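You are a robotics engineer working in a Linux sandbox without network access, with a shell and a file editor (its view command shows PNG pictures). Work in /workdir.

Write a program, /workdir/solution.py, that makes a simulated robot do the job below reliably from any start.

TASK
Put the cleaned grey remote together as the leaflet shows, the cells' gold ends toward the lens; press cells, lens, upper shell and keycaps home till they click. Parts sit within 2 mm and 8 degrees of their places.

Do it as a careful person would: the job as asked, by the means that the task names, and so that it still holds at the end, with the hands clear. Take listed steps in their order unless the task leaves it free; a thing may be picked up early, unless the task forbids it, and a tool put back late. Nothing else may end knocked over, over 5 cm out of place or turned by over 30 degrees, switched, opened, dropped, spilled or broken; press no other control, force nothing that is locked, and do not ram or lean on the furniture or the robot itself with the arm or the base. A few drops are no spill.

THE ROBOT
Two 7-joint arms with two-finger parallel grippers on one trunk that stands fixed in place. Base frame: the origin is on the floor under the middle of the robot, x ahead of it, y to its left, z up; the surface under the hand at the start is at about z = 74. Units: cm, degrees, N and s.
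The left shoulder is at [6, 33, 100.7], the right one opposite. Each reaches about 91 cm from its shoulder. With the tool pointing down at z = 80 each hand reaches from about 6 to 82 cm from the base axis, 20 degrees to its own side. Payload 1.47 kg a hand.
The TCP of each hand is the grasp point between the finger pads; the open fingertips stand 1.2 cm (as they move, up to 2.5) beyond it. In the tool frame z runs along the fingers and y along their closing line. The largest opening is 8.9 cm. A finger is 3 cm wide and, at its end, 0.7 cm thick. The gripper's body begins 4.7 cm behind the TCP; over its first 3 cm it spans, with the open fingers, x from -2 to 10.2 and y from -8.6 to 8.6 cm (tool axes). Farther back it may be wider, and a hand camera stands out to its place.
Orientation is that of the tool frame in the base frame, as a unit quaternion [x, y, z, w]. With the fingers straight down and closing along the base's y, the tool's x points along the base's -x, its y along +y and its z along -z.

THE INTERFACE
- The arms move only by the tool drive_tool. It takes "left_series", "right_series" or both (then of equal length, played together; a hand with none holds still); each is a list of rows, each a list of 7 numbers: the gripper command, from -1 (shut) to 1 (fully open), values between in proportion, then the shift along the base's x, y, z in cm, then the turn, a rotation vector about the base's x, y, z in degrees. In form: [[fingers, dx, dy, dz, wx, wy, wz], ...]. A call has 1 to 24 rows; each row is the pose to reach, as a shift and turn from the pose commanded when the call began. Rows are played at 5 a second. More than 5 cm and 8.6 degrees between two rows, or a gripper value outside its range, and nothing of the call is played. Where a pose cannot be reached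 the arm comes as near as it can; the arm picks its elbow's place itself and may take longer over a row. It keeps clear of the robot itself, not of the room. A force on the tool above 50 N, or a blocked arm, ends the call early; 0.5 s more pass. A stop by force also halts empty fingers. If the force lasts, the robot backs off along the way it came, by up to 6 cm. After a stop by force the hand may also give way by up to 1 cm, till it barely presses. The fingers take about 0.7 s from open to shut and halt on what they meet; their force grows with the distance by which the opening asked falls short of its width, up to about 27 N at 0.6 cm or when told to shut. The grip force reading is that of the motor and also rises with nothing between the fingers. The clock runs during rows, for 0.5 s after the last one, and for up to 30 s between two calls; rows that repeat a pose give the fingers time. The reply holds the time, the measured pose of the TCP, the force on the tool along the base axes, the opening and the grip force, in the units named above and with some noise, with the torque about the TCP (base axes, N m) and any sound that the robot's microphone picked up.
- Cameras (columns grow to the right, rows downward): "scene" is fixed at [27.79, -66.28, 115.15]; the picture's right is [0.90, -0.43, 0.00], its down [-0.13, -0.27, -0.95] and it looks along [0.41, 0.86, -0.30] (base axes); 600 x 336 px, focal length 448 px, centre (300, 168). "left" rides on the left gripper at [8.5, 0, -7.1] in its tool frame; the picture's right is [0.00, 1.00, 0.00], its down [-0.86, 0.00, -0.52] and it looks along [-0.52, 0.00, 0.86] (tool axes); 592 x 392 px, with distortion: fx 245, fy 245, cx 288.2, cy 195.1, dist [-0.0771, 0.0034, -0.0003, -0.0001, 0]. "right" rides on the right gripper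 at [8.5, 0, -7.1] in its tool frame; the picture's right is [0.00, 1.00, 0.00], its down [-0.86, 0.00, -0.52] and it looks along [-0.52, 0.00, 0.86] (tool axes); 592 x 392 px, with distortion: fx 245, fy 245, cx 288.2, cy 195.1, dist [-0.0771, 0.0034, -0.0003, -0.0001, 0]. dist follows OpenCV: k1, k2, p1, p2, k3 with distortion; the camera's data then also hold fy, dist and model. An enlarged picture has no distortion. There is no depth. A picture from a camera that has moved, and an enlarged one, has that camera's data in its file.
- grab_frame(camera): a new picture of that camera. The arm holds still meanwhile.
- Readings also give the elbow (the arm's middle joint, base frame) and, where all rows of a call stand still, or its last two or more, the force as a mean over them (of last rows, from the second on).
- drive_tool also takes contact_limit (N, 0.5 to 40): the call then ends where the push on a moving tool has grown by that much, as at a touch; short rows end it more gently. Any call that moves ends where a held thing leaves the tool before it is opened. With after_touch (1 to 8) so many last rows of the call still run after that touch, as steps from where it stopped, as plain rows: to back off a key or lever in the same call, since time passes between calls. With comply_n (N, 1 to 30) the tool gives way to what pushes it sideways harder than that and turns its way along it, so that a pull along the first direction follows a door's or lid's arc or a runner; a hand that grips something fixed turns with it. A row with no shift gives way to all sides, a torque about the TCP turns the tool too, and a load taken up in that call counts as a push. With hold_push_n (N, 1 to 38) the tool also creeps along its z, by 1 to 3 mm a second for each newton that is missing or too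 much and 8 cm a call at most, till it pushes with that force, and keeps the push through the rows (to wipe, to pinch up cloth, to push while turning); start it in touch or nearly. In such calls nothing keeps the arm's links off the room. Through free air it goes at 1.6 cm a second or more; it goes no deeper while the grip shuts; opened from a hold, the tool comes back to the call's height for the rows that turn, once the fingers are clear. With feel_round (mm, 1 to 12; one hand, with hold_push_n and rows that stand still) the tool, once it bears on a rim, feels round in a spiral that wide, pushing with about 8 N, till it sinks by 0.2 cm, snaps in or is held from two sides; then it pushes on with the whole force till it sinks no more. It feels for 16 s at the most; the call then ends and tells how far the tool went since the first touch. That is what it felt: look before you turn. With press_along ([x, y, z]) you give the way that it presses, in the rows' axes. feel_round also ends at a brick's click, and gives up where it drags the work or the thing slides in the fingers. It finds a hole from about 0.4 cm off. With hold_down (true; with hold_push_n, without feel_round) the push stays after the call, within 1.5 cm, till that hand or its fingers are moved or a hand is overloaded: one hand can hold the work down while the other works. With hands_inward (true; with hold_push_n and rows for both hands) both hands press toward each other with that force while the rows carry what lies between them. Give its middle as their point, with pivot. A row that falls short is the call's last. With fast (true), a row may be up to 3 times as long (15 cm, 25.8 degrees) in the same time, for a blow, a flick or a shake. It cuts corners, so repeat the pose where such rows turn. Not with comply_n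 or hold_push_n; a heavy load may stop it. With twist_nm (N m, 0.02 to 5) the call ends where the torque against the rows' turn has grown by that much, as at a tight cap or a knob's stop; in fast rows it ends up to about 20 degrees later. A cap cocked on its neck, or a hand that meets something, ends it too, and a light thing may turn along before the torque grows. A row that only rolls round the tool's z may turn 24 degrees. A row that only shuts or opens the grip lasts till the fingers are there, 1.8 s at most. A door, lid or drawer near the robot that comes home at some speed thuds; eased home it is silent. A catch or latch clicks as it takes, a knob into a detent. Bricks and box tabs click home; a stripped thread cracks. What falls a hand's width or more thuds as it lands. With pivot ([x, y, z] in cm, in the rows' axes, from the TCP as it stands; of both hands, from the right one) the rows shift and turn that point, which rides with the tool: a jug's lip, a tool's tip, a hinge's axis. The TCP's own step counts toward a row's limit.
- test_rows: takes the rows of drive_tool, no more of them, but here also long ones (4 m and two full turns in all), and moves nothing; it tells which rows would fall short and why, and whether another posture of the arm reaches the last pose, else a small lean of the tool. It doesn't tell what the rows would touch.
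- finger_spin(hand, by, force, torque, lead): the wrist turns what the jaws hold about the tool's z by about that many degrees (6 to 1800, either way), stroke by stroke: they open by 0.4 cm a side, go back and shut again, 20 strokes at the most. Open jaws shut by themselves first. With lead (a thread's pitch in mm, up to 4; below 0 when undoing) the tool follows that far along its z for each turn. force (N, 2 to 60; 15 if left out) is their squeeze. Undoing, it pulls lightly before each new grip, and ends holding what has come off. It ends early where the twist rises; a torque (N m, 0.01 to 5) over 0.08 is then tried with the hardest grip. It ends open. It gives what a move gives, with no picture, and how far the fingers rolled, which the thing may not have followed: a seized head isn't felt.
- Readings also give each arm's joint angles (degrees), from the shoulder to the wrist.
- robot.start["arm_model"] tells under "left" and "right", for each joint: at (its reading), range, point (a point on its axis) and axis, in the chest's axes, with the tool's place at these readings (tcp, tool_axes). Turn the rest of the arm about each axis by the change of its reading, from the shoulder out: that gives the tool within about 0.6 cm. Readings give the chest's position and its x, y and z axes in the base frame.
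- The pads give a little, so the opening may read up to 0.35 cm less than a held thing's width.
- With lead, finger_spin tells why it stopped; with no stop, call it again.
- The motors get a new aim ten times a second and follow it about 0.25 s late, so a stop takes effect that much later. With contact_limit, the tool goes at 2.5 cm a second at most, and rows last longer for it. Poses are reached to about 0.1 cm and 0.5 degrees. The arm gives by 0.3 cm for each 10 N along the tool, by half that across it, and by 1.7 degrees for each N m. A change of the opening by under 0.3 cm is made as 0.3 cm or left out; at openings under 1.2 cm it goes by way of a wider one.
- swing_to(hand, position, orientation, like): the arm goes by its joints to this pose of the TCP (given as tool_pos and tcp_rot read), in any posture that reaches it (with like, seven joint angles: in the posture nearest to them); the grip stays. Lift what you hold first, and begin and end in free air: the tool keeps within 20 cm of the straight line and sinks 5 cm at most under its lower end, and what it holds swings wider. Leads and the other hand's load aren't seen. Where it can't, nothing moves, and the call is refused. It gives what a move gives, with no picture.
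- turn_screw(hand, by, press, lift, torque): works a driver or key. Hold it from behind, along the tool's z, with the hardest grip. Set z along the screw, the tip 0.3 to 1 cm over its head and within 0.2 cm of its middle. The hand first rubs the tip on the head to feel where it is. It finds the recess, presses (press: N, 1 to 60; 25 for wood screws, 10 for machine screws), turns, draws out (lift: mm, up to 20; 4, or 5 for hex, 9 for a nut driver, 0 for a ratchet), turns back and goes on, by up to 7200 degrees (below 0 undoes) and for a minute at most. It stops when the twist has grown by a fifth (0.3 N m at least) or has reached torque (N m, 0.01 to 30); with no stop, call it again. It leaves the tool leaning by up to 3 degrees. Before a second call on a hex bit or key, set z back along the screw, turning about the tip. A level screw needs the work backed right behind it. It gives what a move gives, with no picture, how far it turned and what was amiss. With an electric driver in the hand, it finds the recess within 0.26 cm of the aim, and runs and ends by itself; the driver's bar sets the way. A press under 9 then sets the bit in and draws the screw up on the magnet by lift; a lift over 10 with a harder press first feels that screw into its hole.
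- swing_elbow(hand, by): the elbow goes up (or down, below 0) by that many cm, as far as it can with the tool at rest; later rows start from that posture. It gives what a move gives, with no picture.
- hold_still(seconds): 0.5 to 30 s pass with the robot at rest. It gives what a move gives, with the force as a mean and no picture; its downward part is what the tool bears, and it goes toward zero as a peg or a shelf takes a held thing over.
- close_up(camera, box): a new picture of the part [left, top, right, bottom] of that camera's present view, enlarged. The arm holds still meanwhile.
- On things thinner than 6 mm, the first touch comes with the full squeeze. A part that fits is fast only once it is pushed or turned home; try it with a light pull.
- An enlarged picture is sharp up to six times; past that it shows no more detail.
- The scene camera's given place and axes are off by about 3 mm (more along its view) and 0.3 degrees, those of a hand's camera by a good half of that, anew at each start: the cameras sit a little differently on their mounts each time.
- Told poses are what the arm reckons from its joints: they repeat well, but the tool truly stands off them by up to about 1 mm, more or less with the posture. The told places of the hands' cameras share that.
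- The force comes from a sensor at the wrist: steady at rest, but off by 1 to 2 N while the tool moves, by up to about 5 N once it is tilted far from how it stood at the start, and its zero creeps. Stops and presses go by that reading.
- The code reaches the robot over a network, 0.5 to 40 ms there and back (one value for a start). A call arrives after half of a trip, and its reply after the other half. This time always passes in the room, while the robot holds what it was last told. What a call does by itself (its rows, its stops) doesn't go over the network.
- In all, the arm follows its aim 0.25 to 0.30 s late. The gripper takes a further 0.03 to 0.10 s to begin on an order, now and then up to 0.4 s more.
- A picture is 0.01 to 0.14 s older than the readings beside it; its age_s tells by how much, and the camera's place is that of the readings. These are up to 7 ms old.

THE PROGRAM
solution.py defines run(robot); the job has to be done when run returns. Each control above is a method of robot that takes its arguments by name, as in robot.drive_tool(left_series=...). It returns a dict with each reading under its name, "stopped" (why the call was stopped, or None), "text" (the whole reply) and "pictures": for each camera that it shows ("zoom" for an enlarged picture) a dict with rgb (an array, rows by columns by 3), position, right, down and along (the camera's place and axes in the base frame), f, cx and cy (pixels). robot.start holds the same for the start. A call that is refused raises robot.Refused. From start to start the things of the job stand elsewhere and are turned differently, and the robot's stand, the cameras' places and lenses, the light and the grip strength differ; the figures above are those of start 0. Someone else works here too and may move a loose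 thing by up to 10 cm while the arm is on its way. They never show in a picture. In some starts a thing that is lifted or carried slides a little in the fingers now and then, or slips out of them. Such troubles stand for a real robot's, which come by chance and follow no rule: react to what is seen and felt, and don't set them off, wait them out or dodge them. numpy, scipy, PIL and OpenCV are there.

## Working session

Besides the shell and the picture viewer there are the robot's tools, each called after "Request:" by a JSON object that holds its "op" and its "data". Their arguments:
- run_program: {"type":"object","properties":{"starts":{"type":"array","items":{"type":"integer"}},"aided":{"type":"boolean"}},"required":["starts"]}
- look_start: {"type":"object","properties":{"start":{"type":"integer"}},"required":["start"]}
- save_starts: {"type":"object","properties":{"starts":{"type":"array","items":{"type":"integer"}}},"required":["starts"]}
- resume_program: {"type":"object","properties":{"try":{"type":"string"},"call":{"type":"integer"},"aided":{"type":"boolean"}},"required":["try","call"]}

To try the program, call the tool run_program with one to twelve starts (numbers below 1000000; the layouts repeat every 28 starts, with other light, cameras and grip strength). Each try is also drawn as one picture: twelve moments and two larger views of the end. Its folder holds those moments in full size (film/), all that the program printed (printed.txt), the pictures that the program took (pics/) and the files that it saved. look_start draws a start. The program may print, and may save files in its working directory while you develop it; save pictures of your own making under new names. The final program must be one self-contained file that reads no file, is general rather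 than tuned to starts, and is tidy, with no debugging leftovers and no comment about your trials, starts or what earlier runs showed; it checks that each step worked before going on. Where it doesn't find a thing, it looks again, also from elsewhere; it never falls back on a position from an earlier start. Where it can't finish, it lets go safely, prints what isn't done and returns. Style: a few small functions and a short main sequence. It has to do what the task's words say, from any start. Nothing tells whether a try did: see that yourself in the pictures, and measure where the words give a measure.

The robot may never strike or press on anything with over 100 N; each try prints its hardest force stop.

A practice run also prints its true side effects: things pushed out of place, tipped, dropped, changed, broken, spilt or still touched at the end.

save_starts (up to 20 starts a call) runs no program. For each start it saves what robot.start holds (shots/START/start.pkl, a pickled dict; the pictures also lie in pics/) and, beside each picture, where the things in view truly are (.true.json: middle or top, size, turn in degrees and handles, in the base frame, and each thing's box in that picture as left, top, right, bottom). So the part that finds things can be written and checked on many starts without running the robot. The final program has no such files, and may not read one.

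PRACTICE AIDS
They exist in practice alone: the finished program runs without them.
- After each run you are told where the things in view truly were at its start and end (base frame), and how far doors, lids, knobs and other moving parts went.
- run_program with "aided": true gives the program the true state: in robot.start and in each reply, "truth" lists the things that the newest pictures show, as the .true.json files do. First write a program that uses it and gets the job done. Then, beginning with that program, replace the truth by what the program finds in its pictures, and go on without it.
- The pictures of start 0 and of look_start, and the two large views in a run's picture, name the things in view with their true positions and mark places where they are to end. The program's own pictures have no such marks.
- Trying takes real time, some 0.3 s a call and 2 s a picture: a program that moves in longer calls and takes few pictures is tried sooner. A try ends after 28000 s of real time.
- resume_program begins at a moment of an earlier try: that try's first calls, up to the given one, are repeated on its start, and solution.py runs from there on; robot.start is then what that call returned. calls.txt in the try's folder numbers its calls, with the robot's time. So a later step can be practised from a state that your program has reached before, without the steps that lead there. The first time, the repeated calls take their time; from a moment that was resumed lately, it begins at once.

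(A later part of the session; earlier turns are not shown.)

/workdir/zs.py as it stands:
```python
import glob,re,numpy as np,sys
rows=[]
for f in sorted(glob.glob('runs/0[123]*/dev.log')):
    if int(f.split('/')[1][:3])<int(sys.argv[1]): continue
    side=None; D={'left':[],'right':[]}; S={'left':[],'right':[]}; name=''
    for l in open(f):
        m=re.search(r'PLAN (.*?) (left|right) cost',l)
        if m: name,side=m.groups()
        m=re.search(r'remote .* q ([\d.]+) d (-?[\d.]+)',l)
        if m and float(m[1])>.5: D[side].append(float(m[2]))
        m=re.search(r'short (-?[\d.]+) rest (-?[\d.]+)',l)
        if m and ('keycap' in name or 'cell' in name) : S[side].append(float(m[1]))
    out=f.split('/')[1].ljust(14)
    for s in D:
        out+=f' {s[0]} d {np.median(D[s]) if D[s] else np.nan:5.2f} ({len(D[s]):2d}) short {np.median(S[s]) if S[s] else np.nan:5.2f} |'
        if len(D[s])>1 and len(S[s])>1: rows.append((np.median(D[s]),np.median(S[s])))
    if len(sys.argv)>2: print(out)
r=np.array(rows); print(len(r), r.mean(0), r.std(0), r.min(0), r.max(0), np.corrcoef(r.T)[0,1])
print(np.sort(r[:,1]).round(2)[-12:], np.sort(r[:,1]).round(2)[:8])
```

```bash
cd /workdir && for d in runs/035*; do echo -n "${d##*start} "; grep -h droop $d/dev.log | awk '{printf "%s %s t%s  ", $4,$5,$8}'; echo; done; python3 zs.py 35 | tail -2; python3 lg.py 035 | grep -v "direct False\|seated 16\|absent" | cut -c1-160
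```

```text
2007 left -0.016 t0  right -0.086 t0  
3001 left -0.006 t0  right 0.044 t0  
3002 left 0.014 t0  right 0.074 t0  
3003 left -0.006 t0  right -0.041 t30  
3004 left -0.006 t0  right 0.029 t30  
3005 left 0.054 t0  right -0.006 t0  
3006 left -0.016 t0  right 0.019 t30  
3007 left 0.004 t0  right -0.026 t0  
3008 left 0.024 t0  right 0.039 t30  
3009 left 0.089 t30  right 0.004 t0  
3010 left -0.006 t0  right 0.174 t0  
3011 left -0.096 t0  right -0.086 t0  
22 [0.01681818 0.03409091] [0.03182143 0.01736221] [-0.04 -0.02] [0.08 0.07] 0.8010312686107498
[0.04 0.04 0.04 0.04 0.04 0.04 0.04 0.04 0.04 0.06 0.06 0.07] [-0.02  0.01  0.02  0.02  0.02  0.03  0.03  0.03]
== 035_start2007
== 035_start3001
[504] blue keycap shorts 0.21 0.22 -0.02
== 035_start3002
[222] lens right shorts 0.7 0.49
== 035_start3003
[206] STOP swing_to stopped (left hand): the held thing left the tool; the commanded pose is now the measured one
[206] !!! lens: it slipped out of the fingers
[643] STOP drive_tool stopped in row 4 (left hand): the held thing left the tool; the commanded pose is now the measured one
[643] !!! white keycap: it slipped out of the fingers
== 035_start3004
[193] in hand [-0.03 0.01 0.05] q 0.78 [0.05 0.01 -0.05] pitch -1.1 q 0.85
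[268] STOP swing_to stopped (left hand): the held thing left the tool; the commanded pose is now the measured one
[268] !!! key mat: it slipped out of the fingers
[296] in hand [0.09 0.02 0.06] q 0.53 [0.01 -0.01 0.31] pitch -2.8 q 0.83
[406] !!! red keycap: it no longer lies where it was
[450] survey
[565] !!! blue keycap: it has shifted in the fingers
== 035_start3005
== 035_start3006
[457] STOP swing_to stopped (right hand): the held thing left the tool; the commanded pose is now the measured one
[457] !!! green keycap: it slipped out of the fingers
[484] REFUSED swing [17.1 56.5 9.8 60.9 1.5 51.1 141.2] [39.91 62.15 -9.95 46.73 0. 59.28 -143.83] [69.47 8.67 84.08] it found no way there; nothing moved
[486] REFUSED swing [61. 78.1 -75.4 53. 72.9 71.1 175.4] [39.91 62.15 -9.95 46.73 0. 59.28 -143.83] [69.47 8.67 84.08] it found no way there; nothing moved
[488] REFUSED swing [61.7 82. -83.5 52.4 80.8 75. 175.5] [39.91 62.15 -9.95 46.73 0. 59.28 -143.83] [69.47 8.67 84.08] it found no way there; nothing moved
[490] !!! green keycap: the right arm is held up
[852] STOP drive_tool stopped in row 4 (right hand): the held thing left the tool; the commanded pose is now the measured one
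[852] !!! white keycap: it slipped out of the fingers
== 035_start3007
[185] STOP drive_tool stopped in row 3 (right hand): the held thing left the tool; the commanded pose is now the measured one
[185] !!! lens: it slipped out of the fingers
[349] STOP swing_to stopped (left hand): the held thing left the tool; the commanded pose is now the measured one
[349] !!! key mat: it slipped out of the fingers
== 035_start3008
[156] survey
[215] STOP drive_tool stopped in row 4 (left hand): the held thing left the tool; the commanded pose is now the measured one
[215] !!! lens: it slipped out of the fingers
[265] survey
[357] in hand [0.01 0.02 -0.03] q 0.79 [-0.11 0.01 0.12] pitch 0.5 q 0.86
[561] black keycap shorts 0.24 0.25 0.04
== 035_start3009
[571] yellow keycap shorts 0.25 0.26 0.05
[760] !!! white keycap: no clear way for the right arm
== 035_start3010
[212] big [15. 4.4 0.2] [62. 23.2 75.71] q 0.81 ev 367 124 truth green circuit board [62.0, 23.0, 75.7] err [-0. 0.21 0. ] tilt 0 0
== 035_start3011
[709] white keycap shorts 0.27 0.07
```

```bash
cd /workdir && grep -H REFUSED runs/0[123]*/dev.log | sed 's/runs.//;s/.dev.log//;s/  */ /g;s/\[ /[/g' | cut -c1-230 | tail -24; awk -F'[][ ]' '$2>=470 && $2<=512' runs/035_start3006/dev.log | grep -v "region\|spots" | cut -c1-150; sed -n '478,500p' runs/035_start3006/calls.txt
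```

```text
025_start140:[212 259s] REFUSED swing [25.4 29.2 0.6 90.2 -0.1 60.8 33.8] [44.33 18.06 0. 156.77 0. -56.83 -0. ] [41.94 -2.1 88.64]
026_start183:[165 192s] REFUSED swing [44.3 -2.5 -33.3 146.4 9.8 32.6 113.5] [56.31 37.52 -0. 138.54 0. -58.06 0. ] [37.87 14.81 82.23]
027_start152:[543 671s] REFUSED swing [11. 24.3 9.8 97.7 4.1 59.5 79.3] [5.91 7.65 0. 160.19 0. -43.84 0. ] [54.35 28. 89.69]
027_start156:[631 773s] REFUSED swing [27.1 2. 3.8 140.4 0.1 37.4 -88.8] [54.69 35.94 -0. 142.62 0. -60.56 0. ] [38.03 12.22 82.42]
027_start156:[1102 1375s] REFUSED swing [11.7 11.3 0.6 121. 0. 47.7 57. ] [12.99 18.04 -0. 160.76 0. -57.8 0. ] [52.38 -22.3 86.66]
028_start201:[821 1002s] REFUSED swing [33.2 10. 3.8 116.7 -0.9 53.5 -108.8] [56.31 18.81 -0. 154.43 0. -55.24 0. ] [34.57 9.85 88.77]
028_start208:[730 925s] REFUSED swing [9.3 13.4 -1.2 118.1 0.6 48.6 144.9] [5.91 25.44 0. 151.71 0. -59.15 -0. ] [57.85 27.64 86.21]
028_start212:[849 1083s] REFUSED swing [21.5 24.7 19.7 104.3 4.4 61.3 50.9] [50.57 24.21 0. 152.37 0. -55.59 0. ] [38.8 6.9 85.35]
028_start216:[632 809s] REFUSED swing [124.6 -50.8 -109.1 137.5 10.8 -7. 102.9] [-5.8 24.84 21.71 112.28 20. 40.75 -91.21] [58.35 13.42 83.59]
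028_start216:[807 1032s] REFUSED swing [31.2 10.7 1.6 115.7 -0.3 53.8 -40.5] [11.69 14.58 0. 158.69 0. -55.27 -0. ] [54.5 22.97 89.75]
028_start216:[1079 1388s] REFUSED swing [53.1 14.2 -15.5 126.4 -3. 34.7 -132.4] [33.96 33.15 -0. 144.16 0. -59.32 0. ] [51.72 -2.21 83.63]
029_start224:[83 91s] REFUSED swing [12.7 62.8 4.7 45.8 -4.6 71.5 -149.9] [25.22 58.11 14.89 57.58 0. 56.99 32.57] [64.67 10.42 81.93]
029_start231:[759 958s] REFUSED swing [-21.9 -30.3 0.1 136.1 0.1 74.5 -22.1] [80.76 41.38 0.79 84.9 -20. 70.16 3.46] [21.3 -21.87 80.31]
029_start231:[761 986s] REFUSED swing [35.8 42.3 53.3 99.1 -48.2 78.9 27.1] [80.76 41.38 0.79 84.9 -20. 70.16 3.46] [21.3 -21.87 80.31]
029_start231:[763 987s] REFUSED swing [35.8 42.3 53.3 99.1 -48.2 78.9 27.1] [80.76 41.38 0.79 84.9 -20. 70.16 3.46] [21.3 -21.87 80.31]
034_start2005:[137 166s] REFUSED swing [26.5 64. -3.6 45. -1.8 65.4 -138.5] [34.32 57.98 5.41 52.6 0. 75.48 37.74] [58.78 8.96 81.85] it found no way there; nothing moved
035_start3006:[484 629s] REFUSED swing [17.1 56.5 9.8 60.9 1.5 51.1 141.2] [39.91 62.15 -9.95 46.73 0. 59.28 -143.83] [69.47 8.67 84.08] it found no way there; nothing moved
035_start3006:[486 635s] REFUSED swing [61. 78.1 -75.4 53. 72.9 71.1 175.4] [39.91 62.15 -9.95 46.73 0. 59.28 -143.83] [69.47 8.67 84.08] it found no way there; nothing moved
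035_start3006:[488 637s] REFUSED swing [61.7 82. -83.5 52.4 80.8 75. 175.5] [39.91 62.15 -9.95 46.73 0. 59.28 -143.83] [69.47 8.67 84.08] it found no way there; nothing moved
[472 606s] small blue [3.6  1.5  1.31] n 2 tilt 1 q 0.87 ev 390 331
[472 606s]    truth long blue keycap [77.4, 1.3, 75.5] err [-0.05  0.03  0.05] tilt 0 0
[472 606s] PLAN green keycap right cost 3.5 w 1.5 direct True [0.   0.   2.72] tilts 15 15
[476 614s] remote [-0.15 -0.1  -0.  ] [-0.    0.   -0.37] q 0.93 d -0.10
[479 621s] relook [ 0.01 -0.14 -0.  ] q 0.69
[482 627s] descend [-0.    0.01  0.01] [-0.9 -0.8 -0.1] None
[483 628s] closed 1.53 [-0.9 -0.3  0.2]
[484 629s] REFUSED swing [ 17.1  56.5   9.8  60.9   1.5  51.1 141.2] [  39.91   62.15   -9.95   46.73    0.     59.28 -143.83] [69.47  8.67 84.08] it 
[486 635s] REFUSED swing [ 61.   78.1 -75.4  53.   72.9  71.1 175.4] [  39.91   62.15   -9.95   46.73    0.     59.28 -143.83] [69.47  8.67 84.08] it 
[488 637s] REFUSED swing [ 61.7  82.  -83.5  52.4  80.8  75.  175.5] [  39.91   62.15   -9.95   46.73    0.     59.28 -143.83] [69.47  8.67 84.08] it 
[490 639s] !!! green keycap: the right arm is held up
[501 656s] descend [ 0.02  0.02 -0.05] [-0.8 -0.3  0.2] stopped in row 19 (right hand): the force on the tool changed by as much as was asked; the com
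[509 663s] small green [3.6  1.5  1.31] n 2 tilt 0 q 0.87 ev 377 362
[512 668s] small green [3.6  1.5  1.31] n 3 tilt 0 q 0.88 ev 530 459
[512 668s]    truth long green keycap [49.0, 9.0, 74.6] err [-0.03  0.02  0.05] tilt 0 0
[512 668s] PLAN green keycap left cost -4.7 w 3.6 direct True [-1.  -0.   2.5] tilts 0 0
478 620.9 s hold_still
479 620.9 s close_up
480 622.3 s drive_tool
481 623.0 s drive_tool
482 626.6 s drive_tool
483 627.7 s drive_tool
484 629.1 s drive_tool
485 633.8 s drive_tool
486 634.8 s hold_still
487 636.4 s drive_tool
488 637.4 s hold_still
489 638.2 s drive_tool
490 639.2 s hold_still
491 640.5 s drive_tool
492 641.5 s drive_tool
493 645.6 s swing_to
494 646.6 s hold_still
495 647.4 s drive_tool
496 648.9 s drive_tool
497 649.7 s drive_tool
498 650.4 s drive_tool
499 651.2 s drive_tool
500 652.0 s drive_tool
```

```bash
cd /workdir && ls && cat build.sh && wc -l src/*.py && cat src/2_arm.py
```

```text
__pycache__
bl.py
build.sh
dev
ks.py
lg.py
mont.py
pics
runs
sheet.py
shots
solution.py
src
st.py
start0
tab.py
zs.py
#!/bin/bash
cd /workdir
if [ "$1" = final ]; then cat src/*.py | grep -v '#D$' > solution.py; else cat src/*.py dev/hook.py $1 > solution.py; fi
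python3 -m py_compile solution.py && wc -l solution.py
  115 src/1_geom.py
  194 src/2_arm.py
  109 src/3_parts.py
  329 src/4_see.py
  201 src/5_plan.py
  535 src/6_job.py
 1483 total


# ---------------------------------------------------------------- arms and hands

SHOULDER = {'left': np.array([6, 33, 100.7]), 'right': np.array([6, -33, 100.7])}
MIRROR = {'left': np.array([-1, 1, -1, 1, -1, 1, -1]), 'right': np.ones(7)}
UPPER_ARM, FOREARM, WRIST = np.array([[5.25, 0, 29.3], [-7.75, 0, 34.25], [-7.6, 0, 24.68]])
JOINT_LOW = np.array([-175, -116, -175, 23, -175, -95, -175])
JOINT_HIGH = np.array([175, 118, 175, 181, 175, 178, 175])
DOWN = spin(X, 180)                     # fingers down, camera on the far side
CAMERA = np.array([8.5, 0, -7.1])       # in the tool frame, as is BODY
BODY = np.vstack([
    lattice([-2, 2], [-8.6, 0, 8.6], [-4.7]), lattice([-1.5, 1.5], [-6.5, 6.5], [-2]),
    lattice([-3.8, 3.8], [-5.3, 5.3], [-10, -15, -22]), lattice([-5.6], [-2.5, 2.5], [-8.3, -12.3]),
    lattice([7, 10.3], [-2.3, 2.3], [-5.5]), lattice([12.6], [-2.3, 2.3], [-8, -11])])
WIDE = 8.88


def tip(opening):
    """How far the fingertips stand beyond the TCP."""
    return np.sqrt(5.5 ** 2 - ((opening - 1.8) / 2) ** 2) - 3


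def finger_blocks(opening):
    """Corners of the convex pieces of both fingers: pads, plates, ribs and links."""
    y, z = opening / 2, tip(opening)
    pad = lattice([-1.4, 1.4], [y, y + 0.2], [z - 3.7, z - 0.1])
    plate = lattice([-1.5, 1.5], [y + 0.2, y + 0.7], [z - 3.8, z])
    rib = lattice([-0.75, 0.75], [y + 0.7, y + 1.4], [z - 3.8, z - 1])
    link = np.r_[lattice([-1.6, 1.6], [y, y + 2.3], [z - 3.4]), lattice([-2, 2], [0.7 * y, y + 5], [-4.7])]
    return [block * [1, s, 1] for block in (pad, plate, rib, link) for s in (1, -1)]


def finger_points(width, slack):
    """Points on the fingers' lower side as they shut on a width from `slack` farther out each."""
    y, z = width / 2, tip(width)
    edge = [(x, z) for x in np.linspace(0.09, 1.35, 8)] + [(1.46, z - 0.04)]
    edge += [(1.5, z - h) for h in (0.2, 0.5, 0.9, 1.3, 1.8, 2.5, 3.8)]
    points = [(x, y + t, h) for x, h in edge for t in np.linspace(0.12, 0.7 + slack, 4)]
    points += list(product((0, 0.38, 0.75), y + slack + np.array([0.9, 1.15, 1.38]), [z - 1]))
    points += list(product([1.6], [y + 0.3, y + 2.3], [z - 3.5]))
    return np.vstack([np.array(points) * [a, b, 1] for a in (1, -1) for b in (1, -1)])


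def finger_edges(view, frame):
    """The outline of the pads and fingertips as the hand's camera sees it."""
    lines = [(-1.4, 0, -0.3), (-1.4, 0, -1.8)], [(-1.2, 0, -0.1), (1.2, 0, -0.1)], [(1.46, 0.27, -0.04), (1.46, 0.62, -0.04)]
    lines = (np.array(lines) + [0, view.opening / 2, tip(view.opening)])
    start, end = np.r_[lines, lines * [1, -1, 1]].transpose(1, 0, 2)
    return np.linspace(start, end, 25).reshape(-1, 3), np.tile(unit(end - start), (25, 1))


def tool_at(side, joints):
    """Tool poses for rows of joint angles."""
    q = (joints * MIRROR[side]).T
    elbow = pose(SHOULDER[side]) @ spin(Z, q[0]) @ spin(Y, q[1]) @ spin(Z, q[2]) @ pose(UPPER_ARM)
    wrist = elbow @ spin(Y, q[3]) @ pose(FOREARM) @ spin(Z, q[4]) @ spin(Y, q[5])
    return wrist @ pose(WRIST) @ spin(Z, q[6] + 180)


def postures(side, tools):
    """The most natural joint angles for each tool pose, and their strain (inf: out of reach)."""
    def direction(v):
        return np.degrees(np.arctan2(v[..., 0], v[..., 2]))

    flange = tools[:, None] @ spin(Z, 180)
    t = np.einsum('nji,nj->ni', flange[:, 0, :3, :3], tools[:, :3, 3] - SHOULDER[side])[:, None]
    q5 = np.array([0, -20, 20, -45, 45.]) + np.zeros((len(tools), 1))
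    arm = np.zeros(q5.shape + (3,))
    a, b = norm(UPPER_ARM), norm(FOREARM)
    for _ in range(5):
        y = -np.sin(np.radians(q5)) * arm[..., 0]
        square = t[..., 0] ** 2 + t[..., 1] ** 2 - y ** 2
        x = -np.sqrt(np.maximum(square, 0))
        span = np.stack([x, y, t[..., 2] + 0 * x], -1) - WRIST
        bend = np.degrees(np.arccos(np.clip(((span ** 2).sum(-1) - a * a - b * b) / (2 * a * b), -1, 1)))
        q4 = direction(UPPER_ARM) - direction(FOREARM) + bend
        arm = spin(Y, -q4)[..., :3, :3] @ UPPER_ARM + FOREARM
    q7 = np.degrees(np.arctan2(y, x) - np.arctan2(t[..., 1], t[..., 0]))
    q6 = np.degrees(np.arctan2(np.cos(np.radians(q5)) * arm[..., 0], arm[..., 2])) - direction(span)
    r = flange @ spin(Z, -q7) @ spin(Y, -q6) @ spin(Z, -q5) @ spin(Y, -q4)
    lean = np.where(r[..., 2, 0] > 0, -1, 1)
    q1, q2, q3 = np.degrees([np.arctan2(lean * r[..., 1, 2], lean * r[..., 0, 2]),
                             lean * np.arccos(np.clip(r[..., 2, 2], -1, 1)),
                             np.arctan2(lean * r[..., 2, 1], -lean * r[..., 2, 0])])
    q = (np.stack([q1, q2, q3, q4, q5, q6, q7], -1) * MIRROR[side] + 180) % 360 - 180
    room = np.minimum(q - JOINT_LOW, JOINT_HIGH - q).min(-1)
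    wrist = tools[:, None, 2, 3] - (flange @ spin(Z, -q7))[..., 2, :3] @ WRIST
    strain = (abs(q3) + abs(q5)) / 60 + abs(q[..., 6]) / 300 + np.maximum(0, 35 - room) / 12
    strain += np.maximum(0, 12 - abs(q[..., 5])) / 12
    strain[(room < 14) | (square < 1) | (abs(q3) > 70) | (wrist < TABLE + 7)] = np.inf
    best = np.arange(len(q)), strain.argmin(1)
    return q[best], strain[best]


def heading(side, point):
    """Direction from a shoulder to a point, seen from above."""
    d = point - SHOULDER[side]
    return np.degrees(np.arctan2(d[..., 1], d[..., 0]))


class Arm:
    def __init__(self, robot, side):
        self.robot, self.side = robot, side
        self.camera = CAMERA            # until it is gauged
        self.gain = np.full(3, 1 / 220, np.float32)
        self.droop = 0                  # how far the hand stands below its readings, per cm of stretch
        self.load = None                # the move whose part is in the fingers
        self.clicked = False
        self.read(robot.start)
        self.home = self.tool
        self.command = min(1.0, self.opening / WIDE * 2 - 1)

    def call(self, control, **arguments):
        try:
            self.read(getattr(self.robot, control)(**arguments))
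        except self.robot.Refused as refusal:
            raise Refusal(refusal)

    def stretch(self, point):
        """How far a point lies from the shoulder, seen from above."""
        return norm((point - SHOULDER[self.side])[:2])

    def read(self, reply):
        side = self.side
        told, turn = np.array(reply[side + '_tool_pos']), Rotation.from_quat(reply[side + '_tcp_rot'])
        self.tool = pose(told - self.droop * self.stretch(told) * Z, turn.as_matrix())
        self.joints = np.array(reply[side + '_joint angles'])
        self.force = np.array(reply[side + '_contact_force'])
        self.opening = reply[side + '_opening']
        self.stopped = reply.get('stopped')
        self.clicked |= any(word in str(reply.get('heard')) for word in ('snap', 'click'))
        if self.load and self.opening < self.load.width - 0.45:
            self.unload()
            raise Trouble('it slipped out of the fingers')

    @property
    def held(self):
        return self.tool @ inv(self.load.grip)

    def unload(self):
        self.load.thing.forget(self.held)
        self.load = None

    def shift(self, by, turn=(0, 0, 0), step=3.0, rest=0, **options):
        """A straight move from the commanded pose."""
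        n = int(np.clip(np.ceil(max(norm(by) / step, norm(turn) / 7)), 1, 24 - rest))
        rows = [[self.command, *(np.r_[by, turn] * min(k / n, 1)).tolist()] for k in range(1, n + rest + 1)]
        self.call('drive_tool', **{self.side + '_series': rows}, **options)

    def line(self, goal, **options):
        """A straight move that makes up the way from the measured pose to the goal."""
        step = between(self.tool, goal)
        self.shift(step[:3], np.degrees(step[3:]), **options)

    def settle(self, goal, within=0.05):
        """Goes to a pose in free air, and again while friction in the joints leaves the hand beside it."""
        for _ in range(4):
            self.line(goal, step=1.5)
            if norm((self.tool - goal)[:2, 3]) < within:
                return

    def grip(self, opening):
        command = float(np.clip(opening / WIDE * 2 - 1, -1, 1))
        if command != self.command:
            self.command = command
            self.shift([0, 0, 0], rest=1)

    def swing(self, goal, joints):
        told = goal[:3, 3] + self.droop * self.stretch(goal[:3, 3]) * Z
        for _ in range(3):
            try:
                self.call('swing_to', hand=self.side, position=told.tolist(), like=joints.tolist(),
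                          orientation=Rotation.from_matrix(goal[:3, :3]).as_quat().tolist())
            except Refusal:
                log('REFUSED swing', self.joints, joints, goal[:3, 3], __import__('sys').exc_info()[1])  #D
                self.line(goal, contact_limit=10)
            self.call('hold_still', seconds=0.5)        # the arm creeps on for a moment
            if norm(self.tool[:3, 3] - goal[:3, 3]) < 0.5:
                return
        raise Trouble(f'the {self.side} arm is held up')

    def snap(self, point, span):
        """A close-up of a point that takes in `span` cm above and below it."""
        x, y, z = put(inv(self.tool), [point])[0] - self.camera
        depth = -0.517 * x + 0.856 * z
        uv = np.array([y, -0.856 * x - 0.517 * z]) / depth
        lens = self.robot.start['pictures'][self.side]
        size = np.array(lens['rgb'].shape[1::-1])
        half = size / 2 * np.clip(2 * lens['f'] * span / depth * np.sqrt(1 + uv @ uv) / size[1], 1 / 6, 0.97)
        middle = [lens['cx'], lens['cy']] + lens['f'] * uv * (1 + lens.get('dist', [0])[0] * uv @ uv)
        middle = np.clip(middle, half + 0.1, size - half - 0.1)
        reply = self.robot.close_up(camera=self.side, box=[*(middle - half).tolist(), *(middle + half).tolist()])
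        return View(reply['pictures']['zoom'], self, point)
```

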